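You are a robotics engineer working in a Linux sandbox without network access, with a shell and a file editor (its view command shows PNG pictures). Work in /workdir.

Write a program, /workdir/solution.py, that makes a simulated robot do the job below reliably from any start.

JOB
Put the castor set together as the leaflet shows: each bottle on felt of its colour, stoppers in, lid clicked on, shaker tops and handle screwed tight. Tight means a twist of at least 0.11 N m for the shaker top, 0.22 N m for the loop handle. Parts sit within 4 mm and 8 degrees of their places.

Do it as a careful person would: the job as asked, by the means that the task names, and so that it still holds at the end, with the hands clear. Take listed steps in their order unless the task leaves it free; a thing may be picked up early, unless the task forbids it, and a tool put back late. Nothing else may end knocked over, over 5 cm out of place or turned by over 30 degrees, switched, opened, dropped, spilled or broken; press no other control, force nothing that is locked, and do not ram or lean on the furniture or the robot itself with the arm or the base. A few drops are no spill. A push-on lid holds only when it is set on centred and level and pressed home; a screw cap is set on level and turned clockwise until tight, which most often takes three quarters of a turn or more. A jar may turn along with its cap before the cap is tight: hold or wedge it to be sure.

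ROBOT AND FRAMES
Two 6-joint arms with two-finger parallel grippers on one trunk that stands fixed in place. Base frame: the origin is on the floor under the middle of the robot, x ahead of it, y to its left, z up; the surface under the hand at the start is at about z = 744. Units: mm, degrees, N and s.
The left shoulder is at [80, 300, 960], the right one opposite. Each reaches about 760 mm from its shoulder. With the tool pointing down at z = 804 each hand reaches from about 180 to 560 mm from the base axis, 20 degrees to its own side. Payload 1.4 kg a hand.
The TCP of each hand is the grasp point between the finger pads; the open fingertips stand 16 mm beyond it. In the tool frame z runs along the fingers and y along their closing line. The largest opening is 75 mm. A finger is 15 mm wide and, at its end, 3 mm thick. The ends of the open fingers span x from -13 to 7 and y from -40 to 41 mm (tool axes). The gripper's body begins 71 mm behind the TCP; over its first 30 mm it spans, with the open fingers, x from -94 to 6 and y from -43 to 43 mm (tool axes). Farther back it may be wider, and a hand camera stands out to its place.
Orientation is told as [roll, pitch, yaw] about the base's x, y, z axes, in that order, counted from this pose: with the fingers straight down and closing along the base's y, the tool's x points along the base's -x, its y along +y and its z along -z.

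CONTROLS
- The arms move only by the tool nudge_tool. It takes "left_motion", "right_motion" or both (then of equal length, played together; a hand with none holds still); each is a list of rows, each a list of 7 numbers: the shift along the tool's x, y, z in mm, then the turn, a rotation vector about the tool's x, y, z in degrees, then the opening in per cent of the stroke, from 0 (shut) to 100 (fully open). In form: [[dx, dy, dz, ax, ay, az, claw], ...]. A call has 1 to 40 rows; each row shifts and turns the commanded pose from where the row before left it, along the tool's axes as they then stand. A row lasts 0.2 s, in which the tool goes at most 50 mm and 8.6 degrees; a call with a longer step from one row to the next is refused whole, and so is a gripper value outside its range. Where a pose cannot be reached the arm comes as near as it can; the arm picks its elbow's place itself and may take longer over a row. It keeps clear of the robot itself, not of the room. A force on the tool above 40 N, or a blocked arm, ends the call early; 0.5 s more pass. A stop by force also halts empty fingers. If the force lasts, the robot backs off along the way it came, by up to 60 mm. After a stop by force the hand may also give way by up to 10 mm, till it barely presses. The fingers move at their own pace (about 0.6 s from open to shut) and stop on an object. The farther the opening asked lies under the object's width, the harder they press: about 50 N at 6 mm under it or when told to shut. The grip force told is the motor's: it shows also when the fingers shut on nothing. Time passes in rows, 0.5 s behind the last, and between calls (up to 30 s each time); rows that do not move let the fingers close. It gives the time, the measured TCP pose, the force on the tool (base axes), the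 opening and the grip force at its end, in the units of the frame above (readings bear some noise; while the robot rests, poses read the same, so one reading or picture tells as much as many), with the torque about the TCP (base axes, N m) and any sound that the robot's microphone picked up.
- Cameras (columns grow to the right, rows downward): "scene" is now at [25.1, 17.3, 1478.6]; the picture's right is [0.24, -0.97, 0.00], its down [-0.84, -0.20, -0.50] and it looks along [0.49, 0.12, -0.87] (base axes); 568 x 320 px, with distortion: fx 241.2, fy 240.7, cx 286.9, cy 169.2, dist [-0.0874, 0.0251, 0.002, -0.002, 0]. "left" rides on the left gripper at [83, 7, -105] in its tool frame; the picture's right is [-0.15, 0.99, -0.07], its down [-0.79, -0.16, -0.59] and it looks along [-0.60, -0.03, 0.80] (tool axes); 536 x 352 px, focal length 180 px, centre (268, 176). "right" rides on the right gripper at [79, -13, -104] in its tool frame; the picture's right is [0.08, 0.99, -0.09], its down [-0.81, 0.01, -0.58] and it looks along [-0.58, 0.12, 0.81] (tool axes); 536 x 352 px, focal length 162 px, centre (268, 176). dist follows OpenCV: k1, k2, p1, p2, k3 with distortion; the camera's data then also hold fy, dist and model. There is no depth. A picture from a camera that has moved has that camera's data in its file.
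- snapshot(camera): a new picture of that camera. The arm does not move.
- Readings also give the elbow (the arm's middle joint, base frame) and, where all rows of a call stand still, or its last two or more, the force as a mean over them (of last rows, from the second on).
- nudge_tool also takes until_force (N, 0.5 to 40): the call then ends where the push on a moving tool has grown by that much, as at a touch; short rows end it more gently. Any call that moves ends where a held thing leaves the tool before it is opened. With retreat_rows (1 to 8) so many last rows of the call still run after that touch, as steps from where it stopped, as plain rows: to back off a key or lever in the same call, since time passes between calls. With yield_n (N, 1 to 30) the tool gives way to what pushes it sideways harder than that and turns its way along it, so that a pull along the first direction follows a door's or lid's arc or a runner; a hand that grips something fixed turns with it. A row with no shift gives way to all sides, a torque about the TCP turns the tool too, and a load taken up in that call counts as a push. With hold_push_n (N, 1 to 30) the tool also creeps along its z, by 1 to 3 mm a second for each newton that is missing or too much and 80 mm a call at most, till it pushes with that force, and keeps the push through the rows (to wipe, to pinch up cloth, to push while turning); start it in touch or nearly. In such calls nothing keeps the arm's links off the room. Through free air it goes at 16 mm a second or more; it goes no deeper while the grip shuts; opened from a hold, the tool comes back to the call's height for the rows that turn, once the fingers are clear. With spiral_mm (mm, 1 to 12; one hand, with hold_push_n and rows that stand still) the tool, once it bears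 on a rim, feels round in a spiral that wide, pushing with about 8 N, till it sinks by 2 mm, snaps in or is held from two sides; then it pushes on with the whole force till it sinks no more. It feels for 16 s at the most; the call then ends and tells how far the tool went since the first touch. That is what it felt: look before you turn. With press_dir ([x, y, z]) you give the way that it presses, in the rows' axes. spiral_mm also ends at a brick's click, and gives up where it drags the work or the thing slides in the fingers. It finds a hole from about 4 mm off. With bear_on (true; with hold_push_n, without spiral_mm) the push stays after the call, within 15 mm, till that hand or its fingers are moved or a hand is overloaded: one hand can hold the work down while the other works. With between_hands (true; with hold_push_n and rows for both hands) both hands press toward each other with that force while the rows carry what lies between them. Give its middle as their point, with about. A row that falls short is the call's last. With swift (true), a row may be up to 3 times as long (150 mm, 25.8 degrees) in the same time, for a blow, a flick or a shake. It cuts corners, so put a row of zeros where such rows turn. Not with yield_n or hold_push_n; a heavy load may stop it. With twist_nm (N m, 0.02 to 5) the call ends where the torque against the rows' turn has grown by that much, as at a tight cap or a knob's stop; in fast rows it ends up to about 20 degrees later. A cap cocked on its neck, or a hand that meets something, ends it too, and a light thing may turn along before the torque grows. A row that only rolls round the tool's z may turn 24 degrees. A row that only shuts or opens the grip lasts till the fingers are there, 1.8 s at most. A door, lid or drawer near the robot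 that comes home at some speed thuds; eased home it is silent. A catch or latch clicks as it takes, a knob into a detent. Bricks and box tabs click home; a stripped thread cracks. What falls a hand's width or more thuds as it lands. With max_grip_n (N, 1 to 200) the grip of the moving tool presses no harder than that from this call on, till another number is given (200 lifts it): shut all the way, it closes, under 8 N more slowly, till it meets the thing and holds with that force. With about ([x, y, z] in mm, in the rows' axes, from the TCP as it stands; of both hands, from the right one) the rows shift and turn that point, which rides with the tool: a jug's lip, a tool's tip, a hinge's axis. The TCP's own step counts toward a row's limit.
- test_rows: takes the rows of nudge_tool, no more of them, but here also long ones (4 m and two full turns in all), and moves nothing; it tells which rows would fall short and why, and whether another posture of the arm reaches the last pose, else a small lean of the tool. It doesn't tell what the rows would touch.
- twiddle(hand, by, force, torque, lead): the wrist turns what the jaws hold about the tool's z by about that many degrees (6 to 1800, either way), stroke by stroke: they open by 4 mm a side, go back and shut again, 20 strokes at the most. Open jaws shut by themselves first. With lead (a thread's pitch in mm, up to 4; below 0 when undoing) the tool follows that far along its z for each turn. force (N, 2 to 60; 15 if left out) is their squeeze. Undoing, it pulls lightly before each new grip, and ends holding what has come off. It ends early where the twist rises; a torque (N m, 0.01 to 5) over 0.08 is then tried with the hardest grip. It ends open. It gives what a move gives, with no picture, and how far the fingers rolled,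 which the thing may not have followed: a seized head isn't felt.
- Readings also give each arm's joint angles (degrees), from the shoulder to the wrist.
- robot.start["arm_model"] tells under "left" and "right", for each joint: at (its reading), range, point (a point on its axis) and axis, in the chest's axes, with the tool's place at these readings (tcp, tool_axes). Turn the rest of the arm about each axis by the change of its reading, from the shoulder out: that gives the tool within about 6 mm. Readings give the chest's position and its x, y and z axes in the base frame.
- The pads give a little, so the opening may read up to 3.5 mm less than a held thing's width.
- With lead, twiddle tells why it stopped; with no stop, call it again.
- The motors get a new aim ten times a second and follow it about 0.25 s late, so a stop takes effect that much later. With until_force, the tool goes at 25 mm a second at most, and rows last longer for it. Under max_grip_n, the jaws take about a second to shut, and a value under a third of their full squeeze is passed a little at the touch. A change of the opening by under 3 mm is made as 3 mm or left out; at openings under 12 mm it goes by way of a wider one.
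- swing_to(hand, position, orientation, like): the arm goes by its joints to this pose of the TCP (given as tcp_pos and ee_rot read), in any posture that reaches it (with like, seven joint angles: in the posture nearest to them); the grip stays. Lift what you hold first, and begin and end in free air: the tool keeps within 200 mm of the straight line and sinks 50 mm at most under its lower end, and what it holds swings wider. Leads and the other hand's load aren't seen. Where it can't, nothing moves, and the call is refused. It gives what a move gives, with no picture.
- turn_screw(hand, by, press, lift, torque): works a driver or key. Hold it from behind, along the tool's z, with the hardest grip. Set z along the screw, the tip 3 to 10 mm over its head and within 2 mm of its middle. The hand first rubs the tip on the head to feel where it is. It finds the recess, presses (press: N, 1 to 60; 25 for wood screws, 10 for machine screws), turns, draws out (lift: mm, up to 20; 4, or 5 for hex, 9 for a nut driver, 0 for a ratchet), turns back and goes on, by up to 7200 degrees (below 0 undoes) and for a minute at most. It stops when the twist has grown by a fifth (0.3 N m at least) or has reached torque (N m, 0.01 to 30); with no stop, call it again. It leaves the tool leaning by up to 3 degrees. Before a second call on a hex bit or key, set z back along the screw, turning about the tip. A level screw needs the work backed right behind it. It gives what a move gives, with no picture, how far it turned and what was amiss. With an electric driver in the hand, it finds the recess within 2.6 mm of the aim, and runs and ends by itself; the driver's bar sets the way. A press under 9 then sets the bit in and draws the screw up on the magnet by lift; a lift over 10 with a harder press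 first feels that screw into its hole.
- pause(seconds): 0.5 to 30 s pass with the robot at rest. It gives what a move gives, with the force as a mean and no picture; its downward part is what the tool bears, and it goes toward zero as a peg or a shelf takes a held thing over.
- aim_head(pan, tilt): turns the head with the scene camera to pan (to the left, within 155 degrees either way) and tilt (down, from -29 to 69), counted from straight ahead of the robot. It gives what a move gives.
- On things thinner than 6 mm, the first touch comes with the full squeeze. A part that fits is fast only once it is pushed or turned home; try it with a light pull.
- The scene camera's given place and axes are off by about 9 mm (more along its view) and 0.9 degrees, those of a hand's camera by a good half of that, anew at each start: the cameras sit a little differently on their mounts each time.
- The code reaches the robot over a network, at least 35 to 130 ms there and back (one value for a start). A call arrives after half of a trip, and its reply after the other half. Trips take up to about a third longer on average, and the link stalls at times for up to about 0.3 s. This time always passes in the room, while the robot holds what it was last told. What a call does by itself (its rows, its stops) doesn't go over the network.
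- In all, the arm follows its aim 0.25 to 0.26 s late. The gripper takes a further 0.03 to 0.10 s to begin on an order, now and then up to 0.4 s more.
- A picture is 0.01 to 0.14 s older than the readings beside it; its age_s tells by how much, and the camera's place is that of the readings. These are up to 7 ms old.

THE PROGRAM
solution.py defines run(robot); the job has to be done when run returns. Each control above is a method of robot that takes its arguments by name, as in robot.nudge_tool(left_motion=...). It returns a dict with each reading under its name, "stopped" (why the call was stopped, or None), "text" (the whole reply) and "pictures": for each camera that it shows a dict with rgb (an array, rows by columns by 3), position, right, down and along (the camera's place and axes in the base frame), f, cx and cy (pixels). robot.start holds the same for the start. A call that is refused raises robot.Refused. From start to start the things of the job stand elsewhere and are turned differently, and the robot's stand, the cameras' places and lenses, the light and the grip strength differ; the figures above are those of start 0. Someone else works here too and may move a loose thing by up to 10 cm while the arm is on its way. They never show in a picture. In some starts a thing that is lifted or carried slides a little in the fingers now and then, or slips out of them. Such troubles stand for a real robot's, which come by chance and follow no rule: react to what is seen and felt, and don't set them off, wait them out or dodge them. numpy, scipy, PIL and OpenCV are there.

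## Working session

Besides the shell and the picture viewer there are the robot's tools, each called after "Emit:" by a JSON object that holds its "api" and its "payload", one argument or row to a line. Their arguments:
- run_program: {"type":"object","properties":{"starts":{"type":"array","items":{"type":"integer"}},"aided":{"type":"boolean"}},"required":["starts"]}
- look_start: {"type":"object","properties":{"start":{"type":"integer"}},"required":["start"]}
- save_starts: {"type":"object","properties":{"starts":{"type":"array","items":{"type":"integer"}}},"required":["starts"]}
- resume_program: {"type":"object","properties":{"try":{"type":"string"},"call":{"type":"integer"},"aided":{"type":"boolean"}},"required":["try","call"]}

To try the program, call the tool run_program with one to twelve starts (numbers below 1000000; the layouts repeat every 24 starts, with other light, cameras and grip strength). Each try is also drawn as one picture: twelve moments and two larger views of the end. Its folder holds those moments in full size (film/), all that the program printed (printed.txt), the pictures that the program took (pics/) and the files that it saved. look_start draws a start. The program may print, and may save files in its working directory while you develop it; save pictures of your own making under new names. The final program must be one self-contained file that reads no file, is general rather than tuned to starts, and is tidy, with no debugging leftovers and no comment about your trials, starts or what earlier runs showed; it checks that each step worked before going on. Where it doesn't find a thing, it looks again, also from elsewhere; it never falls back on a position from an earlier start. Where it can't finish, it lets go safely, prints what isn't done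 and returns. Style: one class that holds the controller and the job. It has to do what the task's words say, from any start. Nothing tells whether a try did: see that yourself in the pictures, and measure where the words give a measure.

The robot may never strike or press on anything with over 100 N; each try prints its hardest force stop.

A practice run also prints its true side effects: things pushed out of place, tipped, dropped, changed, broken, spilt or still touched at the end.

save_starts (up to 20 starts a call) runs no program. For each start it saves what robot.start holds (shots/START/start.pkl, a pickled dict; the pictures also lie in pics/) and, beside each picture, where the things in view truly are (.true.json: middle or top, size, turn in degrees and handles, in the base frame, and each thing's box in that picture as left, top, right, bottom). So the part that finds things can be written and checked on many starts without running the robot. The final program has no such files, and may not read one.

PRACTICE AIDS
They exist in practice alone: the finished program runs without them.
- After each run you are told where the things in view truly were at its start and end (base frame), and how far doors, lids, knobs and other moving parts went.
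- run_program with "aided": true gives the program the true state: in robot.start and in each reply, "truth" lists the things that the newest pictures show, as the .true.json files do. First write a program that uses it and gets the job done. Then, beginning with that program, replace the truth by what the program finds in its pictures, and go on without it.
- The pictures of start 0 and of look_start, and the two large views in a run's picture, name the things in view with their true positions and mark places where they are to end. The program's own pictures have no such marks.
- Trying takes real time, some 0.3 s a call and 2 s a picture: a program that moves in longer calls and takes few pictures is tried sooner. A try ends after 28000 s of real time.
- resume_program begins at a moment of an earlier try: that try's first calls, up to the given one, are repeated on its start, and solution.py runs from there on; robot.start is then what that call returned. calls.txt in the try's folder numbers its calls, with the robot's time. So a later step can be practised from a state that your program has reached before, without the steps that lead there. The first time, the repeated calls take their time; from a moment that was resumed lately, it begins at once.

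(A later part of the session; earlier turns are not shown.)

```bash
cd /workdir && cat src/n_survey.py src/p_plan.py
```

```text
    # ------------------------------------------------------------ looking around

    def look(self, arm):
        """A picture of a hand's camera; what the hand holds is masked, except in its attribute in_hand."""
        view = make_view(self.robot.snapshot(camera=arm.hand)["pictures"][arm.hand], arm)
        if arm.held:
            split_view(view, arm.held.shape, view.tool @ arm.grip, self.around(view.tool[:3, 3]))
        return view

    def visit(self, arm, stops, last=None):
        """Takes a picture at each set of link angles that the arm finds a way to."""
        stops, views = list(stops), []
        while stops:
            ahead = length((np.array(stops) - arm.motors) * SWING)
            stop = stops.pop(np.argmin(ahead if last is None else ahead - length((np.array(stops) - last) * SWING)))
            if self.travel(arm, stop, needed=False):
                views.append(self.look(arm))
        return views

    def tour(self, arm, count, spots, views, forward=(230, 620), tilts=(-30, 45), rivals=20):
        """Adds pictures of the spots to the views, from varied poses above everything that stands on the table."""
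        draw, cargo = self.random.uniform, cargo_of(arm)
        tips = draw(*np.transpose([forward, (-70, 520), (170, 255)]), (600, 3)) * [1, SIDE[arm.hand], 1] + UP * self.table
        poses = np.array([pose_of(tip, tool_axes(heading(tip - arm.points[0]) + draw(-75, 75), draw(*tilts), draw(-25, 25)))
                          for tip in tips])
        stops = solve_joints(arm, poses, 6)
        free = self.clearance(arm, stops, self.obstacles(arm), arm.claw, cargo) > 40
        free = np.nonzero(free & (tips @ self.back[:3] > self.back[3]))[0]
        seen, chosen = sum(sight(view.tool, spots) for view in views), []
        for group in np.array_split(free[:rivals * count], count):
            if len(group):
                best = max(group, key=lambda i: np.sum(sight(poses[i], spots) / (0.5 + seen) ** 2))
                seen = seen + sight(poses[best], spots)
                chosen.append(stops[best])
        views += self.visit(arm, chosen)

    def viewpoints(self, arm, spot, near, count, distance=70, floor=0.0):
        """Link angles, not far from a given set, at which the camera sees a spot from other sides."""
        tilt, azimuth, back = box(range(-30, 71, 20), range(0, 360, 24), distance + vec(0, 45, 100, 170)).T
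        axes = tool_axes(azimuth, tilt)
        poses = pose_of(spot - axes[..., 0] * 25 - axes[..., 2] * back[:, None], axes)
        stops = solve_joints(arm, poses, 6)
        free = self.clearance(arm, stops, self.obstacles(arm), arm.claw, cargo_of(arm)) > 25
        free &= (poses[:, 2] @ np.c_[[0, 0, 16, 1], arm.mount[:, 3], [-94, 0, -70, 1]]).min(1) > floor + 20
        stops, eyes = stops[free], apply(poses[free], arm.mount[:3, 3]) - spot
        taken, chosen = [apply(tool_at(arm, near), arm.mount[:3, 3]) - spot], []
        for _ in range(min(count, len(stops))):
            apart = np.degrees(np.arccos(np.clip(unit(eyes) @ unit(np.array(taken)).T, -1, 1))).min(1)
            best = (np.minimum(apart, 50) - length(eyes) / 6 - length((stops - near) * SWING) / 7).argmax()
            taken.append(eyes[best])
            chosen.append(stops[best])
        return chosen

    def survey(self):
        """Calibrates the arms, first from close by and then from as far out as the leaflet allows."""
        arms, views = list(self.arms.values()), self.views
        for arm in arms:
            self.tour(arm, 16, spread(WORK_AREA, 40, self.table), views, (290, 460), (-20, 30), 3)
        self.find_leaflet(calibrate(arms, views, True))
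        for arm in arms[::-1]:
            self.tour(arm, 7, self.table_spots(30), views, (470, 680), (0, 45), 3)
            self.tour(arm, 5, self.table_spots(30), views)
        calibrate(arms, views, False)

    def take_stock(self):
        """Finds the stand, which gives the table's height and the set's size, and then all other parts."""
        stand, views = self.things["stand"], self.views
        for attempt in range(4):
            for arm in self.arms.values() if attempt else ():
                self.tour(arm, 5, self.table_spots(30), views)
            if stand.pose is None:
                fit = find_stand(views, self.table_spots(MAP_STEP))
                if fit.score < WAYS["stand"].least_score:
                    continue
                self.scale = float(length(fit.pose[:3, 0]))
                stand.pose = plumb(fit.pose)
                self.level_table(unit(fit.pose[:3, 2]), fit.pose[:3, 3])
            self.detect(views, self.table_spots(3))
            if len(self.known()) == len(PARTS):
                break
        if any(self.things[name].pose is None for name in ("stand", "frame")):
            raise RuntimeError("the stand and the frame were not both found")
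        feet = np.array([thing.pose[:3, 3] for thing in self.known() if abs(thing.pose[2, 3] - self.table) < 6])
        spans = feet - feet.mean(0)
        slope = np.linalg.solve(spans[:, :2].T @ spans[:, :2] + 200 ** 2 * np.eye(2), spans[:, :2].T @ spans[:, 2])
        self.level_table(unit(np.r_[-slope, 1]), feet.mean(0))
        views.clear()

    def find_leaflet(self, points):
        """Adds the leaflet to the scenery; its line marks the back of the table."""
        x, y, z = points.T
        normal, face = fit_plane(points[(x > 450) & (x < 1100) & (abs(y) < 650) & (abs(z - self.table - 170) < 120)], 4)
        across = unit(np.cross(UP, normal))
        slope = np.cross(normal, across)
        ends = np.percentile(face @ across, [1, 99])
        foot = face.mean(0) + across * (ends.mean() - face.mean(0) @ across)
        foot -= slope * (foot[2] - self.table) / slope[2]
        half = max(np.ptp(ends) / 2 + 20, LEAFLET[0] - np.ptp(ends) / 2)
        self.leaflet = foot + box((-half, half), (-10, LEAFLET[1]), (-4, 0)) @ np.array([across, slope, normal])
        self.scenery = np.vstack([self.scenery, skin_of([self.leaflet], 5)])
        front = unit(normal * [1, 1, 0])
        self.back = np.r_[front, front @ foot + 30]

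    def level_table(self, normal, about):
        """Turns the frame of reference until the table, which has this normal, is level in it."""
        change = turned(np.eye(4), turn_between(normal, UP), about)
        for arm in self.arms.values():
            base = change @ arm_base(arm)
            arm.cal[BASE_TURN], arm.cal[BASE_SHIFT] = turn_of(base[:3, :3]), apply(base, arm.points[0]) - arm.points[0]
        for view in self.views:
            place_view(view)
        for thing in self.known():
            thing.pose[:3, 3] = apply(change, thing.pose[:3, 3])
        self.table = about[2]

    def known(self, *without):
        return [thing for thing in self.things.values() if thing.pose is not None and all(thing is not x for x in without)]

    def lost(self):
        return [thing for thing in self.things.values() if thing.pose is None and thing.last_pose is not None]

    def around(self, spot, *without):
        held = [arm.held for arm in self.arms.values()]
        return [thing for thing in self.known(*without, *held) if length(thing.pose[:2, 3] - spot[:2]) < 190]

    def table_spots(self, step, edge=0.0):
        spots = spread(WORK_AREA, step, self.table)
        ahead = spots @ self.back[:3] - self.back[3]
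        return free_spots(spots[(ahead > edge - 70) & (ahead < TABLE_DEPTH - edge)], [self.leaflet], edge + 5)

    def detect(self, views, spots, lying=False):
        """Looks among the spots for every part whose place is not known."""
        for kinds in LOOKALIKES:
            wanted = [thing for thing in self.things.values() if thing.kind in kinds and thing.pose is None]
            free, holder = free_spots(spots, map(skin_now, self.known()), 5), self.things["holder"].pose
            if not wanted or not len(free):
                continue
            if "stopper" in kinds and holder is not None and not lying:
                free = np.vstack([free, apply(holder, spread(((-99, -30), (99, 30)), 3, 12))])
            poses = []
            for kind in sorted({thing.kind for thing in wanted}):
                for pose in rough_poses(views, kind, self.scale, free, 6, lying or kind == "handle"):
                    if all(length(pose[:3, 3] - other[:3, 3]) > 4 for other in poses):
                        poses.append(pose)
            finds = []
            for pose in poses:
                colour = body_colour(views, pose)
                names = [name for name, kind in PARTS.items()
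                         if kind in kinds and ("jar" not in kinds or name.startswith(colour))]
                fits = {kind: refine(views, kind, pose, self.around(pose[:3, 3])) for kind in set(map(PARTS.get, names))}
                kind = max(fits, key=lambda k: fits[k].score)
                finds += [(fits[kind], thing) for thing in wanted if thing.name in names and thing.kind == kind]
            for fit, thing in sorted(finds, key=lambda find: -find[0].score):
                taken = [middle_of(other.kind, other.pose) for other in self.known() if other.kind in kinds]
                if (thing.pose is None and fit.score > WAYS[thing.kind].least_score
                        and all(length(spot - middle_of(thing.kind, fit.pose)) > 24 for spot in taken)):
                    thing.pose = fit.pose

    def forget(self, thing):
        thing.last_pose, thing.pose, thing.done = thing.pose, None, False

    def lose(self, thing, how="is not where it was"):
        self.forget(thing)
        raise RuntimeError("the %s %s" % (thing.name, how))

    def views_about(self, spot):
        """Pictures of a part of the table, from above all that may stand there."""
        arm = min(self.arms.values(), key=lambda arm: (not arm.held, length(arm.points[0] - spot)))
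        spot = vec(*spot[:2], self.table + 40)
        near = np.r_[heading(spot - arm.points[0]) * np.sign(arm.axes[0, 2]), STRAIGHT_AHEAD[1:] + [20, 0, 60, 0, 0]]
        return self.visit(arm, self.viewpoints(arm, spot, near, 5, 130, self.floor(arm)))

    def search(self, thing):
        """Looks for a part that is not where it was: first close by, then all over the table."""
        spots, stand = self.table_spots(3), self.things["stand"]
        spot = (stand.pose if thing.last_pose is None else thing.last_pose)[:3, 3]
        views = self.views_about(spot)
        for attempt in range(3):
            for arm in self.arms.values() if attempt or not views else ():
                self.tour(arm, 8, self.table_spots(30), views)
            self.follow_stand(views)
            if thing is not stand:
                self.recall(views, thing)
            area = spots if attempt else spots[length(spots[:, :2] - spot[:2]) < 130 + thing.shape.height / 2]
            for lying in (False, True):
                if thing.pose is None:
                    self.detect(views, area, lying)
            if thing.pose is not None:
                return
        raise RuntimeError("the %s cannot be found" % thing.name)

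    def follow_stand(self, views):
        """Finds the stand again if it has been moved; what is set on it has gone along."""
        stand = self.things["stand"]
        before = stand.last_pose if stand.pose is None else stand.pose
        fit = refine(views, "stand", before, self.around(before[:3, 3], stand), 12)
        if fit.score < 1.2 * WAYS["stand"].least_score:
            fit = max(fit, find_stand(views, self.table_spots(MAP_STEP), self.scale), key=lambda fit: fit.score)
        if fit.score > WAYS["stand"].least_score and (stand.pose is None or length((fit.pose - before)[:2, 3]) > 3):
            stand.pose = before
            change = shifted(fit.pose, UP * (before - fit.pose)[2, 3]) @ inverse(before)
            for part in [stand] + [part for part in self.known() if part.done]:
                part.pose = change @ part.pose

    def recall(self, views, thing):
        """Tries the places that are known for a lost part: where it was, in its seat, and leaning in its ring."""
        goal, ring = self.goal_of(thing), self.ring_of(thing)
        fits = [refine(views, thing.kind, pose, self.around(pose[:3, 3]), 10)
                for pose in (goal, thing.last_pose) if pose is not None]
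        if ring is not None:
            fit = fit_shape(best_views(views, ring), thing.shape, goal, [2, 2, 4, 14, 14], self.around(ring), ring)
            fits += [fit] * bool(lean_of(fit.pose) > 7)
        best = max(fits, key=lambda fit: fit.score)
        if best.score > WAYS[thing.kind].least_score * (0.7 if thing.fast else 0.95):
            thing.pose = best.pose

    def refit(self, views, thing, lately=True):
        """Fits a part anew.  Returns False, and leaves its pose, unless the views, and the last of them, show it there."""
        others = self.around(thing.pose[:3, 3], thing)
        fit = refine(views, thing.kind, thing.pose, others, 8)
        fit.latest = support(views[-1], thing.shape, fit.pose, others) if lately else None
        there = (min(fit.score, fit.latest or 1) > 0.7 * WAYS[thing.kind].least_score
                 and length((fit.pose - thing.pose)[:2, 3]) < 6)
        if there:
            thing.pose = fit.pose
        return there

    def inspect(self, arm, spot, tool, count=2):
        """Pictures of a spot from several sides; the last is taken with the tool at the given pose."""
        last = solve_joints(arm, tool, 0)
        if np.isnan(last[0]):
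            raise RuntimeError("a pose is out of reach")
        views = self.visit(arm, self.viewpoints(arm, spot, last, count), last)
        self.travel(arm, last)
        return views + [self.look(arm)]

    # ------------------------------------------------------------ choosing grips

    def rate_poses(self, arm, poses, opening, rise, obstacles):
        """The cost of each tool pose, with the hand's way to it and a rise from it; infinite where that fails."""
        paths = solve_joints(arm, np.array([poses, poses @ pose_of(HOVER[:3, 3] / 2), poses @ HOVER,
                                            shifted(poses, UP * rise)]), 3)
        paths[:, np.isnan(paths).any((0, -1))] = np.nan
        graze = self.table + 0.5 - poses[..., 2, 3] - (poses[..., 2, :3] @ np.vstack(hand_pieces(opening)[:2]).T).min(-1)
        paths[:, graze > 3] = np.nan
        room = self.clearance(arm, paths, obstacles, opening).min(0)
        spare = np.minimum(paths - arm.cal[:6] - arm.limits[:, 0], arm.limits[:, 1] - paths + arm.cal[:6]).min((0, -1))
        tilt, roll = np.degrees([np.arctan2(-poses[..., 2, 0], -poses[..., 2, 2]), poses[..., 2, 1]])
        cost = (40 / np.clip(room, 1, 16) + 20 / np.minimum(spare, 25) + np.abs(paths[0, ..., 5]) / 120
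                + ((tilt - 8) / 35) ** 2 + (roll / 12) ** 2 + 8 * np.maximum(graze, 0))
        return np.where(room > 1, cost, np.inf)

    def rate_grips(self, thing, pose, rise, symmetry, obstacles):
        """For each arm and each grip, the cost and the tool's pose of holding a part where a pose has it."""
        choices, frames = [], rigid(pose) @ spins(np.arange(symmetry) * 360 / symmetry)
        for (hand, arm), (width, risk, grips) in itertools.product(self.arms.items(), grip_sites(thing.kind, self.scale)):
            poses = frames[:, None] @ grips
            cost = risk + self.rate_poses(arm, poses, width + 14, rise, obstacles[hand])
            choices += [Record(arm=arm, width=width, risk=risk, tool=poses[best, i], cost=cost[best, i])
                        for i, best in enumerate(cost.argmin(0))]
        return choices

    def resting_poses(self, thing):
        """Poses on free parts of the table, handy for the arms, in which a part can be set down."""
        lying = not upright(thing.pose) or thing.kind == "handle"
        size = max(thing.shape.radius, lying * thing.shape.height / 2) * self.scale
        spots = free_spots(self.table_spots(15, size), map(skin_now, self.known(thing)), size + 20)
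        gaps = cKDTree(np.vstack([skin_now(x)[:, :2] for x in self.known(thing)])).query(spots[:, :2])[0] - size
        far = np.array([length(spots[:, :2] - arm.points[0, :2]) for arm in self.arms.values()])
        poses = [] if thing.kind == "handle" else [np.eye(4)]
        poses += list(spins(np.arange(0.0, 360, 45)) @ lying_pose(thing.kind)) * lying
        poses = [np.diag([self.scale] * 3 + [1]) @ shifted(p, -middle_of(thing.kind, p) * [1, 1, 0]) for p in poses]
        chosen = {i for reach in (*far, far.max(0))
                  for i in peaks(spots, 2 * np.minimum(gaps, 70) - np.abs(reach - 380), 2, 70)}
        return [shifted(pose, spots[i]) for i in sorted(chosen) for pose in poses]

    def plan_carry(self, thing, goal, early=False):
        """The first leg of the best way to bring a part to its goal: take, put and the part's pose then.

        Where no grip serves both ends well, the part is set down on the way and taken anew.
        An early leg is made while the stand is empty, and ends where the filled stand will not be in the way.
        """
        way, stops = WAYS[thing.kind], [thing.pose, goal]
        now, obstacles = ({hand: self.obstacles(arm, thing, more=more) for hand, arm in self.arms.items()}
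                          for more in ([], self.filling() if early else []))
        choices = [self.rate_grips(thing, thing.pose, LIFT, way.symmetry, now),
                   self.rate_grips(thing, goal, way.depth + LIFT, ROUND if thing.kind == "handle" else way.symmetry,
                                   obstacles if thing.kind == "handle" else now)]
        if early or min(take.cost + 2 * put.cost for take, put in zip(*choices)) > 2 * min(put.cost for put in choices[1]) + 12:
            stops += self.resting_poses(thing)
            choices += [self.rate_grips(thing, pose, LIFT, way.symmetry, obstacles) for pose in stops[2:]]
        costs = np.array([[choice.cost for choice in row] for row in choices])
        costs[1] = 2 * costs[1] + [6 * choice.risk for choice in choices[1]]
        costs[0] += self.random.uniform(0, 2 * max(thing.tries - 2, 0), costs.shape[1])   # late tries vary the grip
        legs = np.array([(row + costs).min(1) for row in costs]) + 3
        if early:
            legs[0, 1] = legs[1, 0] = np.inf
        stop = dijkstra(legs, indices=1, return_predecessors=True)[1][0]
        if stop < 0:
            raise RuntimeError("no grip brings the %s to its place" % thing.name)
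        grip = (costs[0] + costs[stop]).argmin()
        return choices[0][grip], choices[stop][grip], stops[stop]

    def filling(self):
        """The surfaces of the five bottles once they are in the stand."""
        return [apply(self.goal_of(self.things[name]), SHAPES["bottle"].skin) for name in STEPS if name.split()[0] in SEATS]

    def will_be_hidden(self, thing):
        """Whether a part will be much harder to take when the stand is filled."""
        now, later = (min(choice.cost for choice in self.rate_grips(
            thing, thing.pose, LIFT, WAYS[thing.kind].symmetry,
            {hand: self.obstacles(arm, *self.known(self.things["holder"]), more=more) for hand, arm in self.arms.items()}))
            for more in ([], self.filling()))
        return later > now + 8

    def plan_stroke(self, thing):
        """The best grip on a part that has been set on, and how far it can be turned clockwise from there."""
        step, tilts, plans = 7.5, np.arange(0.0, 91, 10), []
        turns = np.arange(0, 360, step)
        if thing.kind == "handle":                        # by the loop's faces or across it
            tips, widths = LOOP * self.scale - 8, {0: LOOP_WIRE, 90: LOOP_WIDTH, 180: LOOP_WIRE, 270: LOOP_WIDTH}
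        elif thing.kind == "lid":                         # by the knob, so that the fingertips bear on the dome
            tips, widths = KNOB * self.scale, dict.fromkeys(turns, KNOB_WIDTH)
        else:                                             # a top now has free air under its rim
            tips, widths = -2 if thing.kind == "top" else WAYS[thing.kind].tips * self.scale, dict.fromkeys(turns, WAYS[thing.kind].width)
        frame = pose_of(thing.pose[:3, 3], rotation(UP * heading(thing.pose[:3, 0])))
        poses = (frame @ grips_about(tips, tilts, -turns)).reshape(len(tilts), -1, 4, 4)
        for arm, width in itertools.product(self.arms.values(), set(widths.values())):
            costs = self.rate_poses(arm, poses, width * self.scale + 14, 0, self.obstacles(arm, thing))
            for i, j in zip(*np.nonzero(costs < np.inf)):
                if widths.get(turns[j]) == width:
                    merit = (turns if thing.kind in THREADS else 1) / (np.maximum.accumulate(np.roll(costs[i], -j)) + 6)
                    plans.append(Record(arm=arm, width=width * self.scale, tool=poses[i, j],
                                        turn=turns[merit.argmax()], merit=merit.max()))
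        if not any(plan.merit for plan in plans):
            raise RuntimeError("no grip fastens the %s" % thing.name)
        return max(plans, key=lambda plan: plan.merit)

    def ring_of(self, thing):
        """The middle of the ring that holds a bottle, or the bottle of a cap; None for other parts."""
        for name in (thing.name, STEPS[thing.name]):
            if name.split()[0] in SEATS:
                return apply(self.goal_of(self.things[name]), UP * 33)
        return None

    def goal_of(self, thing):
        """The pose in which a part is set on what it goes on."""
        base = self.things[STEPS[thing.name]]
        base = base.pose if base.done or base.name not in STEPS else self.goal_of(base)
        yaw = heading(self.things["stand"].pose[:3, 0])   # the felts tell which of the frame's like rings is meant
        axes = rotation(UP * (yaw + wrap(heading(base[:3, 0]) - yaw, 72))) * self.scale
        return pose_of(base[:3, 3] + axes @ (SEATS.get(thing.name.split()[0], 0) + UP * WAYS[thing.kind].seat), axes)
```

```bash
cd /workdir && cat src/q_hand.py src/r_fasten.py
```

```text
    # ------------------------------------------------------------ taking and setting down

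    def grasp(self, arm, thing, tool, width):
        """Brings a hovering hand to a tool pose and closes it on a part of that width."""
        for back, within in ((22, 2.5), (0, 1.5)):
            pose = tool @ pose_of([0, 0, -back])
            self.glide(arm, pose, 6)
            if (length(apply(tool_now(arm), PAD) - apply(pose, PAD)) > 16
                    or length(self.settle(arm, pose, within=within, tries=4)[:3]) > 3 * within):
                raise RuntimeError("the hand does not get to the %s" % thing.name)
        self.bear(arm, still=0)
        self.set_claw(arm, 0)
        if abs(arm.opening + 1 - width) > 4.5:
            self.set_claw(arm, max(width, arm.opening) + 15)
            raise RuntimeError("the fingers missed the %s" % thing.name)

    def seize(self, thing, choice):
        """Grips a part where it is known to be; returns the arm."""
        choice.arm.claw = min(choice.width + 15, FULL_OPENING)
        self.travel(choice.arm, choice.tool @ HOVER)
        self.grasp(choice.arm, thing, choice.tool, choice.width)
        return choice.arm

    def take(self, thing, choice):
        """Lifts a part, after making sure where it is."""
        arm, grip = choice.arm, inverse(rigid(thing.pose)) @ choice.tool
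        arm.claw = min(choice.width + 15, FULL_OPENING)
        if not self.refit(self.inspect(arm, apply(choice.tool, PAD), choice.tool @ HOVER), thing):
            self.lose(thing)
        self.grasp(arm, thing, rigid(thing.pose) @ grip, choice.width)
        grip = inverse(tool_now(arm)) @ thing.pose
        axis = unit(grip[:3, 2])
        if abs(axis[1]) < 0.15:                           # the pads centre and straighten what they close on
            between = grip[:3, 3] + axis * (axis @ (PAD - grip[:3, 3]))
            grip = shifted(turned(grip, turn_between(axis, unit(axis * [1, 0, 1])), between), [0, -between[1], 0])
        arm.held, arm.grip, arm.width = thing, grip, arm.opening
        self.sounds, thing.twists, thing.fast = "", [IDLE_TWIST] * 4, False
        expect_weight(arm, WAYS[thing.kind].weight * self.scale ** 3)
        self.glide(arm, shifted(tool_now(arm), UP * LIFT), 6)
        self.check_grip(arm, [self.look(arm)])

    def carried(self, arm):
        """The pose of the held part."""
        arm.held.pose = tool_now(arm) @ arm.grip
        return arm.held.pose

    def check_grip(self, arm, views, doubted=False):
        arm.grip = fit_in_hand(views, arm.held.kind, arm.grip, doubted).pose
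        if abs(arm.opening - arm.width) > 6:
            raise RuntimeError("the %s has shifted in the fingers" % arm.held.name)

    def tool_for(self, arm, goal, tool):
        """The tool pose near a planned one that gives the held part the goal's place and axis."""
        pose = tool @ arm.grip
        tool = turned(tool, turn_between(unit(pose[:3, 2]), unit(goal[:3, 2])), pose[:3, 3])
        if arm.held.kind == "frame":
            tool = turned(tool, UP * wrap(heading(goal[:3, 0]) - heading((tool @ arm.grip)[:3, 0]), 72), pose[:3, 3])
        return shifted(tool, goal[:3, 3] - pose[:3, 3])

    def lower(self, arm, tool, force):
        """Goes down towards a tool pose until something bears that force; returns the height that is left."""
        left = tool_now(arm)[2, 3] - tool[2, 3]
        while left > 9 and force < 5:
            self.glide(arm, shifted(tool, UP * (left - 7)), 4, free=False, still=0)
            before, left = left, tool_now(arm)[2, 3] - tool[2, 3]
            if before - left < 2:
                break
        return self.press(arm, tool, force)

    def probe(self, arm, tool, depth, force):
        """Sets the held part just over a seat of that depth and lowers it; returns the height that is left."""
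        q = solve_joints(arm, shifted(tool, UP * depth), -3)
        if np.isnan(q[0]):
            raise RuntimeError("a pose is out of reach")
        q[1] += 3.5 / tool_jacobian(arm, q)[2, 1]
        above = tool_at(arm, q)
        self.glide(arm, shifted(above, UP * 4), 5)
        self.settle(arm, above, arm.grip[:3, 3], 0.6, fresh=True)
        self.carried(arm)
        self.dip(arm, tool_now(arm)[2, 3] - tool[2, 3] - depth + 3)
        left = self.lower(arm, tool, min(force, 9))
        if force > 9 and left < depth - 2.5:
            left = self.press(arm, tool, force, 9)
        self.bear(arm)
        return left

    def insert(self, arm, tool, offsets):
        """Lowers the held part into its seat; where it catches on the rim, it is tried a little to each side."""
        thing, way = arm.held, WAYS[arm.held.kind]
        depth = way.depth * self.scale
        if thing.kind in THREADS:                         # these seats are so shallow that the rim is felt first
            tool = shifted(tool, UP * (self.probe(arm, shifted(tool, 5.5 * tool[:3, 1]), depth, way.press) - depth))
        for offset in offsets:
            if self.probe(arm, shifted(tool, offset), depth, way.press) < min(depth / 2, 6):
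                if thing.kind not in THREADS or self.start_thread(arm, thing):
                    return True
        return False

    def seat(self, arm, planned):
        """Puts the held part on what it goes on, after a close look at both."""
        thing = arm.held
        base, depth = self.things[STEPS[thing.name]], WAYS[thing.kind].depth * self.scale
        for offsets in (PROBES[:7], PROBES):
            goal = self.goal_of(thing)
            over = shifted(self.tool_for(arm, goal, planned), UP * (depth + LIFT - 5))
            views = self.inspect(arm, goal[:3, 3] + UP * depth, over)
            self.check_grip(arm, views, offsets is PROBES)
            if not self.refit(views, base):
                self.lose(base)
            if STEPS.get(base.name) == "frame":           # a bottle's ring tells its place as well as the pictures do
                base.pose[:3, 3] = (base.pose + self.goal_of(base))[:3, 3] / 2
            if self.insert(arm, self.tool_for(arm, self.goal_of(thing), planned), offsets):
                self.release(arm)
                thing.pose = pose_of(self.goal_of(thing)[:3, 3], plumb(thing.pose)[:3, :3])
                return
            self.glide(arm, over)
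        raise RuntimeError("the %s does not go into its seat" % thing.name)

    def release(self, arm):
        """Opens the hand and draws it back."""
        if arm.held:
            self.carried(arm)
        expect_weight(arm, 0)
        self.bear(arm, still=0)
        self.set_claw(arm, arm.opening + 13)
        arm.held = None
        self.glide(arm, tool_now(arm) @ HOVER)

    def carry(self, thing, early=False):
        """Brings a part to its place, or to where it can be taken anew on the way there."""
        goal = self.goal_of(thing)
        take, put, stop = self.plan_carry(thing, goal, early)
        arm = take.arm
        self.take(thing, take)
        if stop is goal:
            self.seat(arm, put.tool)
        else:
            self.set_down(arm, self.tool_for(arm, stop, put.tool))
        self.review(arm, thing)

    def put_away(self, arm):
        """Sets what a hand holds on a free part of the table."""
        thing = arm.held
        self.carried(arm)
        rests = np.array([rigid(pose) for pose in self.resting_poses(thing)]).reshape(-1, 1, 4, 4)
        tools = (rests @ spins(np.arange(ROUND) * 360 / ROUND) @ inverse(rigid(arm.grip))).reshape(-1, 4, 4)
        costs = self.rate_poses(arm, tools, arm.opening + 13, LIFT, self.obstacles(arm))
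        if not (costs < np.inf).any():
            raise RuntimeError("there is no free place for the %s" % thing.name)
        self.set_down(arm, tools[costs.argmin()])

    def set_down(self, arm, tool):
        self.travel(arm, shifted(tool, UP * (LIFT - 5)))
        self.lower(arm, tool, 3)
        thing = arm.held
        self.release(arm)
        thing.pose[2, 3] = (tool @ arm.grip)[2, 3]
        if upright(thing.pose):
            thing.pose = plumb(thing.pose)

    def straighten(self, thing):
        """Rights a bottle that leans in its ring; it is taken by its topmost part."""
        obstacles = {hand: self.obstacles(arm, thing, self.things[STEPS[thing.name]]) for hand, arm in self.arms.items()}
        choice = min(self.rate_grips(thing, thing.pose, 0, ROUND, obstacles), key=lambda choice: choice.cost)
        if choice.cost == np.inf:
            raise RuntimeError("no grip rights the %s" % thing.name)
        arm = self.seize(thing, choice)
        change = turned(np.eye(4), turn_between(unit(thing.pose[:3, 2]), UP), self.ring_of(thing))
        self.glide(arm, change @ tool_now(arm), 4, free=False)
        self.release(arm)
        thing.pose = change @ thing.pose
        self.review(arm, thing)

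    def review(self, arm, thing):
        """Sees where a part has come to rest."""
        stops = self.viewpoints(arm, middle_of(thing.kind, thing.pose), joints_now(arm), 1, 60 + thing.shape.height / 2)
        views = [self.look(arm)] + self.visit(arm, stops)
        if not self.refit(views, thing):
            self.lose(thing)

    # ------------------------------------------------------------ fastening

    def arc(self, arm, thing, turn):
        """Tool poses, one per row, that turn a part clockwise about its upright axis."""
        return turned(tool_now(arm), np.multiply.outer(np.arange(0, turn + 1, STROKE_STEP), -UP), thing.pose[:3, 3])

    def start_thread(self, arm, thing):
        """Turns a part that has just been set on as far as the grip allows.  Returns whether it can be let go."""
        self.carried(arm)
        poses = self.arc(arm, thing, 200)
        costs = self.rate_poses(arm, poses, arm.opening + 13, 0, self.obstacles(arm))
        path = solve_joints(arm, poses[:max(np.cumprod(costs < max(15, costs[0] + 2)).sum(), 1)], -3)
        self.follow(arm, path, 1, 6, False)
        if thing.kind != "handle":
            return True
        tool = tool_now(arm)                              # the handle would topple unless a light pull shows it fast
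        self.glide(arm, shifted(tool, UP * 12), 4, free=False)
        fast = tool_now(arm)[2, 3] < tool[2, 3] + 5
        if fast:
            self.glide(arm, tool, 4, free=False)
        else:
            self.follow(arm, path[::-1] + joints_now(arm) - path[-1])
        return fast

    def rethread(self, arm, thing):
        """Lifts a gripped top that has slid down past its thread, and sets it on again."""
        tool = tool_now(arm)
        self.glide(arm, shifted(tool, UP * 9), 3, free=False)
        thing.pose[2, 3] += self.press(arm, tool, WAYS[thing.kind].press)

    def stroke(self, arm, thing, turn):
        """Turns a gripped part clockwise.  Pressing down, harder as it tightens, keeps a shaker from turning along."""
        thread, poses = THREADS[thing.kind], self.arc(arm, thing, turn)
        path = [q for q in solve_joints(arm, poses[1:], -3) if not np.isnan(q[0])]
        self.bear(arm, thread.press)
        while path and not self.is_home(thing):
            snug = net_twists(thing) > 0.1
            rows = thread.rows // 2 if snug[-2:].any() else thread.rows
            if not self.follow(arm, path[:rows], 1, thread.press * min(1 + snug.sum() / 20, 1.4), False):
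                break
            path = path[rows:]
            thing.twists.append(self.reading[arm.hand + "_wrist_torque"][2])
        turn = wrap(heading(poses[0, :3, 1]) - heading(tool_now(arm)[:3, 1]) - turn / 2) + turn / 2
        thing.pose = shifted(turned(thing.pose, -UP * turn, thing.pose[:3, 3]), -UP * thread.pitch * self.scale * turn / 360)

    def screw(self, thing):
        """Turns a part stroke by stroke until it is tight, or until it has had more turns than its thread holds."""
        thread, seat = THREADS[thing.kind], self.goal_of(thing)[:3, 3]
        left = 1.4 * 360 * thread.travel / thread.pitch
        while left > 0 and not self.is_home(thing):
            thing.pose[:3, 3] = np.clip(thing.pose[:3, 3], seat - UP * thread.travel * self.scale, seat)
            plan = self.plan_stroke(thing)
            arm = self.seize(thing, plan)
            self.stroke(arm, thing, plan.turn)
            left -= plan.turn
            if left <= 0 and thing.kind == "top" and not self.is_home(thing):
                self.rethread(arm, thing)
            self.release(arm)
        if not self.is_home(thing):
            thing.tries += 2
            raise RuntimeError("the %s does not get tight" % thing.name)

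    def is_home(self, thing):
        if thing.kind in THREADS:
            return net_twists(thing)[-THREADS[thing.kind].readings:].mean() > THREADS[thing.kind].tight
        if thing.kind == "lid":
            return "heard: snap" in self.sounds
        return thing.pose[2, 3] < self.goal_of(thing)[2, 3] + 2.5

    def push_home(self, thing):
        for force in (28, 34):
            if not self.is_home(thing):
                arm = self.seize(thing, self.plan_stroke(thing))
                self.press(arm, shifted(tool_now(arm), UP * (self.goal_of(thing) - thing.pose)[2, 3]), force)
                self.release(arm)
                self.review(arm, thing)
        if not self.is_home(thing):
            raise RuntimeError("the %s does not go home" % thing.name)
```

```bash
cd /workdir && cat src/s_job.py src/z_run.py mk.sh dev/harness.py dev/dev2.py dev/full.py dev/ed.py
```

```text
    # ------------------------------------------------------------ the job

    def in_place(self, thing):
        off = (thing.pose - self.goal_of(thing))[:3, 3]
        return upright(thing.pose) and length(off[:2]) < 6 and -12 < off[2] < (10 if thing.kind == "stopper" else 5)

    def advance(self, thing):
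        """Takes a step on from whatever state its part is in."""
        for part in [self.things["stand"], thing] + [part for part in self.lost() if not part.tries]:
            if part.pose is None:
                part.tries = max(part.tries, 1)
                self.search(part)
        for arm in self.arms.values():
            if arm.held:
                self.put_away(arm)
        for part in self.known() if thing.kind == "frame" and thing.tries < 4 else ():
            if part.kind in ("stopper", "top", "lid", "handle") and self.will_be_hidden(part):
                self.carry(part, early=True)
        if upright(thing.pose) and lean_of(thing.pose) > 7 and self.ring_of(thing) is not None:
            self.straighten(thing)
        if not self.in_place(thing):
            self.carry(thing)
        if self.in_place(thing):
            if thing.kind in THREADS and not self.is_home(thing):
                self.screw(thing)
            elif thing.kind in ("stopper", "lid") and not thing.fast:
                self.push_home(thing)
            thing.fast = thing.done = True

    def get_clear(self, arm):
        """Takes a hand out from between the things after a mishap."""
        tool = tool_now(arm)
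        if self.clearance(arm, joints_now(arm)[None], self.obstacles(arm), arm.opening, cargo_of(arm))[0] < 10:
            with contextlib.suppress(*self.mishaps):
                if arm.held:
                    self.glide(arm, shifted(tool, UP * LIFT), 5)
                else:
                    self.release(arm)

    def assemble(self):
        """Does the steps that are still open in the leaflet's order, each in several tries if need be."""
        while True:
            thing = next((thing for thing in self.undone() if thing.tries < TRIES
                          and (thing.kind == "frame" or self.things[STEPS[thing.name]].done)), None)
            if thing is None:
                return
            thing.tries += 1
            try:
                self.advance(thing)
            except self.mishaps as mishap:
                print("Trying again: %s." % mishap)
                for arm in self.arms.values():
                    self.get_clear(arm)
                if thing.pose is not None and all(arm.held is not thing for arm in self.arms.values()):
                    self.forget(thing)

    def undone(self):
        return [self.things[name] for name in STEPS if not self.things[name].done]

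    def check_set(self):
        """Looks the whole set over; a topmost part that is not seen in its place is open again."""
        views = self.views_about(self.things["stand"].pose[:3, 3])
        self.follow_stand(views)
        for thing in self.known():
            if thing.done and thing.name not in STEPS.values():
                if not (self.refit(views, thing, False) and self.in_place(thing)):
                    self.forget(thing)

    def withdraw(self):
        """Sets down whatever is still held and takes both arms away from the table."""
        for arm, action in itertools.product(self.arms.values(), (self.put_away, self.park)):
            with contextlib.suppress(*self.mishaps):
                if arm.held or action == self.park:
                    action(arm)

    def run(self):
        try:
            self.survey()
            self.take_stock()
            self.assemble()
            if not self.undone():
                self.check_set()
                self.assemble()
        except self.mishaps as failure:
            print("Giving up: %s." % failure)
        self.withdraw()
        names = [thing.name for thing in self.undone()]
        print("Not done: %s." % ", ".join(names) if names else "The castor set is assembled.")


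def run(robot):
    CastorJob(robot).run()
#!/bin/bash
cd /workdir; if [ -z "$1" ]; then cat src/[a-z]_*.py > solution.py; else cat src/[a-y]_*.py dev/harness.py dev/dev2.py dev/$1.py > solution.py; fi; python3 -m py_compile solution.py && wc -l solution.py


import pickle,time,os,glob,traceback,sys
np.set_printoptions(suppress=True,linewidth=200,precision=1)
NAMES={'castor stand':'stand','bottle frame':'frame','red vinegar bottle':'red','yellow oil bottle':'yellow','green pepper shaker':'green','white salt shaker':'white','blue mustard jar':'blue','glass stopper':'stopper','shaker top':'top','mustard lid':'lid','loop handle':'handle','stopper holder':'holder'}
CAP=[1800]
class Cap(BaseException): pass
class Tap:
    def __init__(s,robot,n=0): s.r=robot;s.n=s.n0=n;s.start=robot.start;s.Refused=robot.Refused;s.truth=[];s.keep(robot.start)
    def keep(s,r):
        t=r.get('truth')
        if t: s.truth=t['things'] if isinstance(t,dict) else t
    def __getattr__(s,k):
        def f(**kw):
            if s.n-s.n0>CAP[0]: P('CAP',verdict(s.truth) if s.truth else '');raise Cap
            t0=time.time();cpu=time.process_time();s.n+=1;r=getattr(s.r,k)(**kw);s.keep(r);fr=sys._getframe(1);st=[]
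            while fr and fr.f_code.co_name not in('run','assemble','advance','main'): st.append(fr.f_code.co_name);fr=fr.f_back
            pickle.dump(dict(n=s.n,k=k,t0=t0,t1=time.time(),cpu=cpu,kw=kw,r={a:b for a,b in r.items() if a not in('pictures','truth')},truth=s.truth,st=list(dict.fromkeys(st[::-1])),arms={h:dict(aim=a.aim,lags=a.lags,way=a.way,claw=a.claw) for h,a in JOB[0].arms.items()} if JOB else None),open('calls.pkl','ab'))
            extra=[l for l in r['text'].split('\n') if l and not l.startswith(('time_s','left_','right_','chest','head'))]
            if k=='nudge_tool' and (r['stopped'] or any(w in r['text'] for w in('reach','sound','heard','click','thud'))): P('!!',s.n,' | '.join(dict.fromkeys(l for l in extra if not l.startswith(('left joints','right joints','stops so'))))[:130])
            return r
        return f
def save(job,name,tag=''):
    r,job.robot=job.robot,None;mh,job.mishaps=job.mishaps,None;rd=job.reading;job.reading={k:v for k,v in rd.items() if k!='pictures'}
    for v in job.views: v.edges={}
    pickle.dump((r.n,job.__dict__),open(name+'.pkl','wb'));job.robot=r;job.mishaps=mh;P('#',tag,name,'t',round(rd['time_s']))
def restore(cls,robot,run,name):
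    n,d=pickle.load(open(f'/workdir/runs/{run}/{name}.pkl','rb'))
    job=cls.__new__(cls);job.__dict__=d;job.robot=Tap(robot,n);job.mishaps=(RuntimeError,ValueError,robot.Refused);JOB[:]=[job]
    for a in job.arms.values():
        if not hasattr(a,'lags'): a.way=np.ones(6);a.lags=np.r_[FRICTION, np.zeros(7)];a.lag_doubt=np.diag(np.r_[np.full(12, 0.2 ** 2), 0])
    return job
FITS=[];_refine=refine
def refine(views,kind,*a,**k):
    f=_refine(views,kind,*a,**k);FITS[:]=[f];return f
_print=print
def P(*a):
    _print(*[np.round(x,1) if isinstance(x,(np.ndarray,float,list)) else x for x in a],file=open('log.txt','a'))
def print(*a): P('PRINT',*a,JOB[0].robot.n if JOB else '');_print(*a)
JOB=[]
def tilt(P): return round(np.degrees(np.arctan2(-P[2,0],-P[2,2])))
class Dev(CastorJob):
    def look(s,arm):
        v=super().look(arm);JOB[:]=[s]
        if s.known():
            for x in s.robot.truth:
                c=[t for t in s.known() if t.name.split()[0]==NAMES.get(x['name'])];d=min([length(middle_of(t.kind,t.pose)[:2]-x['centre'][:2]) for t in c]+[999])
                if 22<d<999 and not any(t is a.held for t in c for a in s.arms.values()) and x['centre'] not in s.__dict__.setdefault('told',[]): s.told.append(x['centre']);P('TRUTH off',x['name'],round(d),x['centre'],x['tilt'],'call',s.robot.n)
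            if not s.views: pickle.dump(Record(n=s.robot.n,rgb=cv2.imencode('.png',v.rgb)[1],pose=v.pose,tool=v.tool,f=v.f,centre=v.centre,opening=arm.opening,hand=arm.hand,held=arm.held and arm.held.name,grip=arm.grip,poses={k:t.pose for k,t in s.things.items()},truth=s.robot.truth),open('views.pkl','ab'))
        return v
    def tr(s,t,pose=None):
        pose=t.pose if pose is None else pose;c=[x for x in s.robot.truth if NAMES.get(x['name'])==t.name.split()[0]]
        if not c or pose is None: return ''
        m=middle_of(t.kind,pose);x=min(c,key=lambda x:length(m-x['centre']));return f"e-t {np.round(m-x['centre'],1)} t{x['tilt']} y{x['yaw']:.0f}"
    def F(s,a): return np.array(s.reading[a.hand+'_wrist_force'])
    def take_stock(s):
        save(s,'sv');super().take_stock();P('stock',s.scale*100,s.table,repr([t.name for t in s.things.values() if t.pose is None]))
    def advance(s,t):
        save(s,'c%d'%s.robot.n,t.name.upper());super().advance(t)
        if t.done: P('  =>',(t.pose-s.goal_of(t))[:3,3],s.tr(t))
    def refit(s,views,t,*a,**k):
        r=super().refit(views,t,*a,**k);f=FITS[-1];P('  fit' if r else 'LOST',s.robot.n,t.name,len(views),f.step[:6 if t.kind in('frame','stand','handle') else 3],int(100*f.score),int(100*(f.latest or 0)),s.tr(t,f.pose));return r
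    def check_grip(s,a,v,*k):
        g=a.grip;super().check_grip(a,v,*k);P('  held' if g is a.grip else 'MOVED %s %s'%((a.grip-g)[:3,3].round(1),turn_of(rigid(a.grip)[:3,:3]@rigid(g)[:3,:3].T).round()),s.robot.n,a.opening,s.tr(a.held,s.carried(a)))
    def plan_carry(s,t,g,*a):
        r=super().plan_carry(t,g,*a);P(' plan' if r[2] is g else 'STAGE %s %s'%(t.name,r[2][:2,3]),r[0].arm.hand,tilt(r[0].tool),tilt(r[1].tool),r[0].width,'cost',r[0].cost,r[1].cost);return r
    def settle(s,*a,**k): s.err=super().settle(*a,**k);return s.err
    def drive(s,a,*k,**kw):
        r=super().drive(a,*k,**kw)
        if getattr(s,'T',None) is not None: s.trace.append('%.0f,%.0f,%.1f:%.0f'%(*(apply(tool_now(a),PAD)-apply(s.T,PAD)),s.F(a)[2]))
        return r
    def press(s,a,T,F,*k):
        s.T=T;s.trace=[];r=super().press(a,T,F,*k);s.T=None;P('  press',s.robot.n,s.err[:3],*s.trace,a.opening);return r
    def straighten(s,t): P('STRAIGHTEN',t.name,lean_of(t.pose),s.tr(t));super().straighten(t)
    def rethread(s,a,t): P('RETHREAD',s.tr(t));super().rethread(a,t);P('RETHREAD',s.tr(t))
    def find_route(s,a,g,m,c):
        r=super().find_route(a,g,m,c)
        if m: P(' route',s.robot.n,c,r is not None)
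        return r
    def search(s,t): super().search(t);P('FOUND',t.name,s.tr(t),s.robot.n)
    def start_thread(s,a,t):
        h=heading(tool_now(a)[:3,1]);r=super().start_thread(a,t);P('  thread' if r else 'LOOSE',round(wrap(h-heading(tool_now(a)[:3,1])-100)+100),s.tr(t,s.carried(a)));return r
    def stroke(s,a,t,turn):
        ti=tilt(tool_now(a));n=len(t.twists);super().stroke(a,t,turn);w=np.array(t.twists[n-1:]);x=s.tru(t);b=s.tru(s.things[STEPS[t.name] if t.kind=='top' else 'stand'])
        P('  stroke',s.robot.n,a.hand[0],ti,round(turn),'o%.0f'%a.opening,*(100*w[1:]).astype(int),'rel',round(wrap(x['yaw']-b['yaw'])),s.tr(t));return w
    def tru(s,t):
        c=[x for x in s.robot.truth if NAMES.get(x['name'])==t.name.split()[0]];return min(c,key=lambda x:length(middle_of(t.kind,t.pose)-x['centre'])) if c else dict(yaw=0,centre=[0,0,0],tilt=0)
    def withdraw(s):
        super().withdraw();import resource;P('END',s.robot.n,'t',s.reading['time_s'],'MB',resource.getrusage(0).ru_maxrss//1024,'cpu',time.process_time())
        if s.robot.truth: P('VERDICT',verdict(s.robot.truth))
def verdict(T):
    g=lambda n:[x for x in T if NAMES.get(x['name'])==n];st=g('stand')[0];c=np.array(st['centre']);k=(g('frame')[0]['centre'][2]-c[2])/18;k=st.get('size',[180*k])[0]/180;o=[]
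    for n,p,h in(('yellow','stopper',59),('red','stopper',59),('white','top',46.8),('green','top',46.8),('blue','lid',47.3)):
        b=np.array(g(n)[0]['centre']);x=min(g(p),key=lambda x:length(b-x['centre']));d=x['centre']-b
        o.append('%s %.0f %.0f/%.0f'%(n[0],length((b-c-rotation(UP*(st['yaw']+54))@SEATS[n]*k)[:2]),length(d[:2]),d[2]-h*k))
    d=g('handle')[0]['centre']-c;return '; '.join(o)+' handle %.0f/%.0f tilt %d'%(length(d[:2]),d[2]-102*k,max(x.get('tilt',0) for x in T if x['name'] in NAMES))
def run(robot):
    try: main(robot)
    except Cap: pass
def main(robot): Dev(Tap(robot)).run()
def sub(p,*pairs):
    p='/workdir/src/'+p if '/' not in p else p
    s=open(p).read()
    for a,b in zip(pairs[::2],pairs[1::2]):
        assert a in s,a
        s=s.replace(a,b)
    open(p,'w').write(s)
def cut(f,a,b):
    s=open('/workdir/src/'+f).read();i=s.index(a);return s[i:s.index(b,i)] if b else s[i:]
def rep(f,a,b,new=''):
    p='/workdir/src/'+f;s=open(p).read();i=s.index(a);j=s.index(b,i+1) if b else len(s);open(p,'w').write(s[:i]+new+s[j:])
```

```bash
cd /workdir && ls runs | tail -20 && cat dev/lib.py && cat dev/smoke.py | head -80
```

```text
033_start6
033_start8
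034_start16
034_start18
034_start2
034_start21
034_start5
034_start9
035_start0
035_start10
035_start11
035_start12
035_start13
035_start14
035_start17
035_start19
035_start4
035_start6
035_start7
035_start8
from util import *
import time,os
_src=''.join(open(f).read() for f in sorted(glob.glob('/workdir/src/[a-y]_*.py')));open('/tmp/all.py','w').write(_src);exec(compile(_src,'/tmp/all.py','exec'))
np.set_printoptions(suppress=True,linewidth=200,precision=2)
def plane(v,o,ex,ey,xr,yr,px,grid=10,gam=.8):
    X,Y=np.meshgrid(np.arange(xr[0],xr[1],1/px),np.arange(yr[1],yr[0],-1/px))
    uv=project(v,o+X[...,None]*ex+Y[...,None]*ey).astype(np.float32)
    im=(255*(cv2.remap(v.rgb,uv,None,cv2.INTER_CUBIC)/255)**gam).astype(np.uint8)
    if grid:
      for x in np.arange(-300,300,grid):
        for y in np.arange(-300,300,grid): cv2.circle(im,(int(round((x-xr[0])*px)),int(round((yr[1]-y)*px))),1,(0,255,255) if x%50 and y%50 else (255,0,255),-1)
    return im
def side(v,o,s,xr,yr,px,grid=10):
    d=unit((o-v.pose[:3,3])*[1,1,0]);return plane(v,o,np.cross(d,UP)*s,UP*s,xr,yr,px,grid)
def overlay(v,items,size=300,pad=12,others=()):
    P=[project(v,outline(v,sh,po,[h for t in others for h in hulls_of(v,t.shape.pieces,t.pose)])[0]) for sh,po in items]
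    A=np.vstack(P)
    if len(A)==0: return np.zeros((size,size,3),np.uint8)
    c=(A.max(0)+A.min(0))/2;k=size/(np.ptp(A,axis=0).max()+2*pad)
    sg=-1 if v.arm else 1
    im=cv2.warpAffine(v.rgb,np.c_[np.eye(2)*k*sg,size/2-sg*k*c],(size,size),flags=cv2.INTER_CUBIC);im=(255*(im/255)**.8).astype(np.uint8)
    for p,col in zip(P,[(0,255,255),(255,0,255),(255,255,0),(0,255,0)]*5):
        u=np.clip(np.round((p-c)*k*sg+size/2).astype(int),0,size-2);im[u[:,1],u[:,0]]=col;im[u[:,1],u[:,0]+1]=col
    return im
sys.path.insert(0,'/workdir');from tr import truth
NAMES={'castor stand':'stand','bottle frame':'frame','red vinegar bottle':'red','yellow oil bottle':'yellow','green pepper shaker':'green','white salt shaker':'white','blue mustard jar':'blue','glass stopper':'stopper','shaker top':'top','mustard lid':'lid','loop handle':'handle','stopper holder':'holder'}
KIND=dict(red='bottle',yellow='bottle',green='shaker',white='shaker',blue='jar')
def job(path,name='cal'):
    n,d=pickle.load(open(glob.glob(f'/workdir/runs/{path}/{name}.pkl')[-1],'rb'));s=CastorJob.__new__(CastorJob);s.__dict__=d;s.mishaps=(RuntimeError,);return s
SV=(1,3,10,15,2,5,7,14,20,22,23)
def sv(k):
    s=CastorJob.__new__(CastorJob);s.__dict__=pickle.load(open(f'/workdir/dev/sv/{k}.pkl','rb'));return s
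def merged(V,pose,ex,ey,o,xr,yr,px,n=5,grid=10):
    o=apply(pose,o);return np.mean([plane(v,o,pose[:3,:3]@ex,pose[:3,:3]@ey,xr,yr,px,grid) for v in best_views(V,o,n)],0).astype(np.uint8)
def seen(run):
    out=[];f=open(f'/workdir/runs/{run}/views.pkl','rb')
    while True:
        try: v=pickle.load(f)
        except EOFError: return {v.n:v for v in out}
        v.rgb=cv2.imdecode(v.rgb,1);v.arm=True;v.edges={};v.clear=(~paint(v,hulls_of(v,hand_pieces(v.opening),v.tool),3)).astype(np.uint8);out.append(v)
def show(v,names,size=300,pad=12):
    return overlay(v,[(SHAPES[PARTS[n]],v.tool@v.grip if v.held==n else v.poses[n]) for n in names],size,pad)
def tilt(P): return round(np.degrees(np.arctan2(-P[2,0],-P[2,2])))
def calls(run):
    out={};f=open(f'/workdir/runs/{run}/calls.pkl','rb')
    while True:
        try: c=Record(**pickle.load(f));out[c.n]=c
        except EOFError: return out
def state(s,c):
    for h,a in s.arms.items():
        a.__dict__.update(c.arms[h]);a.motors=read_motors(a,c.r);a.opening=c.r[h+'_grip_width']
def last(run,n=1e9): return job(run,'c%d'%max(k for k in(int(f.split('/c')[-1][:-4]) for f in glob.glob(f'/workdir/runs/{run}/c[0-9]*.pkl')) if k<=n))
def trace(run,n0,n1,hand,*names,more=None):
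    C=calls(run);s=last(run,n0);a=s.arms[hand];f=lambda v,d=0:' '.join('%.*f'%(d,x) for x in v)
    for n in range(n0,n1+1):
        c=C[n]
        if c.k=='snapshot': continue
        state(s,c);T=tool_now(a);p=apply(T,PAD)
        X=[min([x for x in c.truth if NAMES.get(x['name'])==m],key=lambda x:length(p-x['centre']),default=None) for m in names]
        print(n,[x for x in c.st if x not in('drive','follow')][-1][:7],f(p,1),'F',f(c.r[hand+'_wrist_force']),'o%.0f'%a.opening,*['| '+f(x['centre'])+' t%s'%x['tilt'] for x in X if x],more(s,a,c) if more else '')
from scene import *
import lib
os.makedirs('/tmp/sm',exist_ok=True);os.chdir('/tmp/sm');open('log.txt','w')
exec(open('/workdir/dev/harness.py').read()+open('/workdir/dev/dev2.py').read()+open(f'/workdir/dev/full.py').read(),lib.__dict__)
k=int(sys.argv[1]);D=lib.Dev;R=np.random.default_rng(k);pl=float(sys.argv[2])
def survey(s):
    r=s.robot;s.__dict__.update(scene(k).__dict__);s.robot=r;s.mishaps=(RuntimeError,)
    for a in s.arms.values(): s.tour(a,2,s.table_spots(30),[])
D.survey=survey;D.take_stock=lambda s:0
lib.fit_shape=lambda v,sh,pose,*a,**k:Record(pose=pose,step=np.zeros(7),score=.5,count=100)
lib.support=lambda *a:.5 if R.uniform()>pl else .01
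def hook(n,f): o=getattr(D,n);setattr(D,n,lambda *a,**k:f(o,*a,**k))
def grasp(o,s,arm,t,T,w,*a): s.robot.r.width[arm.hand]=w;return o(s,arm,t,T,w,*a)
c=itertools.count()
def probe(o,s,arm,T,d,F): o(s,arm,T,d,F);s.sounds+='heard: snap'*(R.uniform()>.5);return d*(next(c)%2==0) if arm.held.kind in THREADS else 0
def press(o,s,a,T,F,*k): r=o(s,a,T,F,*k);s.sounds+='heard: snap'*(F>25);return r
hook('grasp',grasp);hook('probe',probe);hook('press',press);hook('start_thread',lambda o,*a:o(*a) or True);hook('stroke',lambda o,s,a,t,u:(o(s,a,t,u),t.twists.extend([.6]*4*int(R.uniform()>.5))))
t0=time.time();F=Fake(k);lib.main(F);print('real',time.time()-t0,'sim',F.t,'calls',F.n)
```

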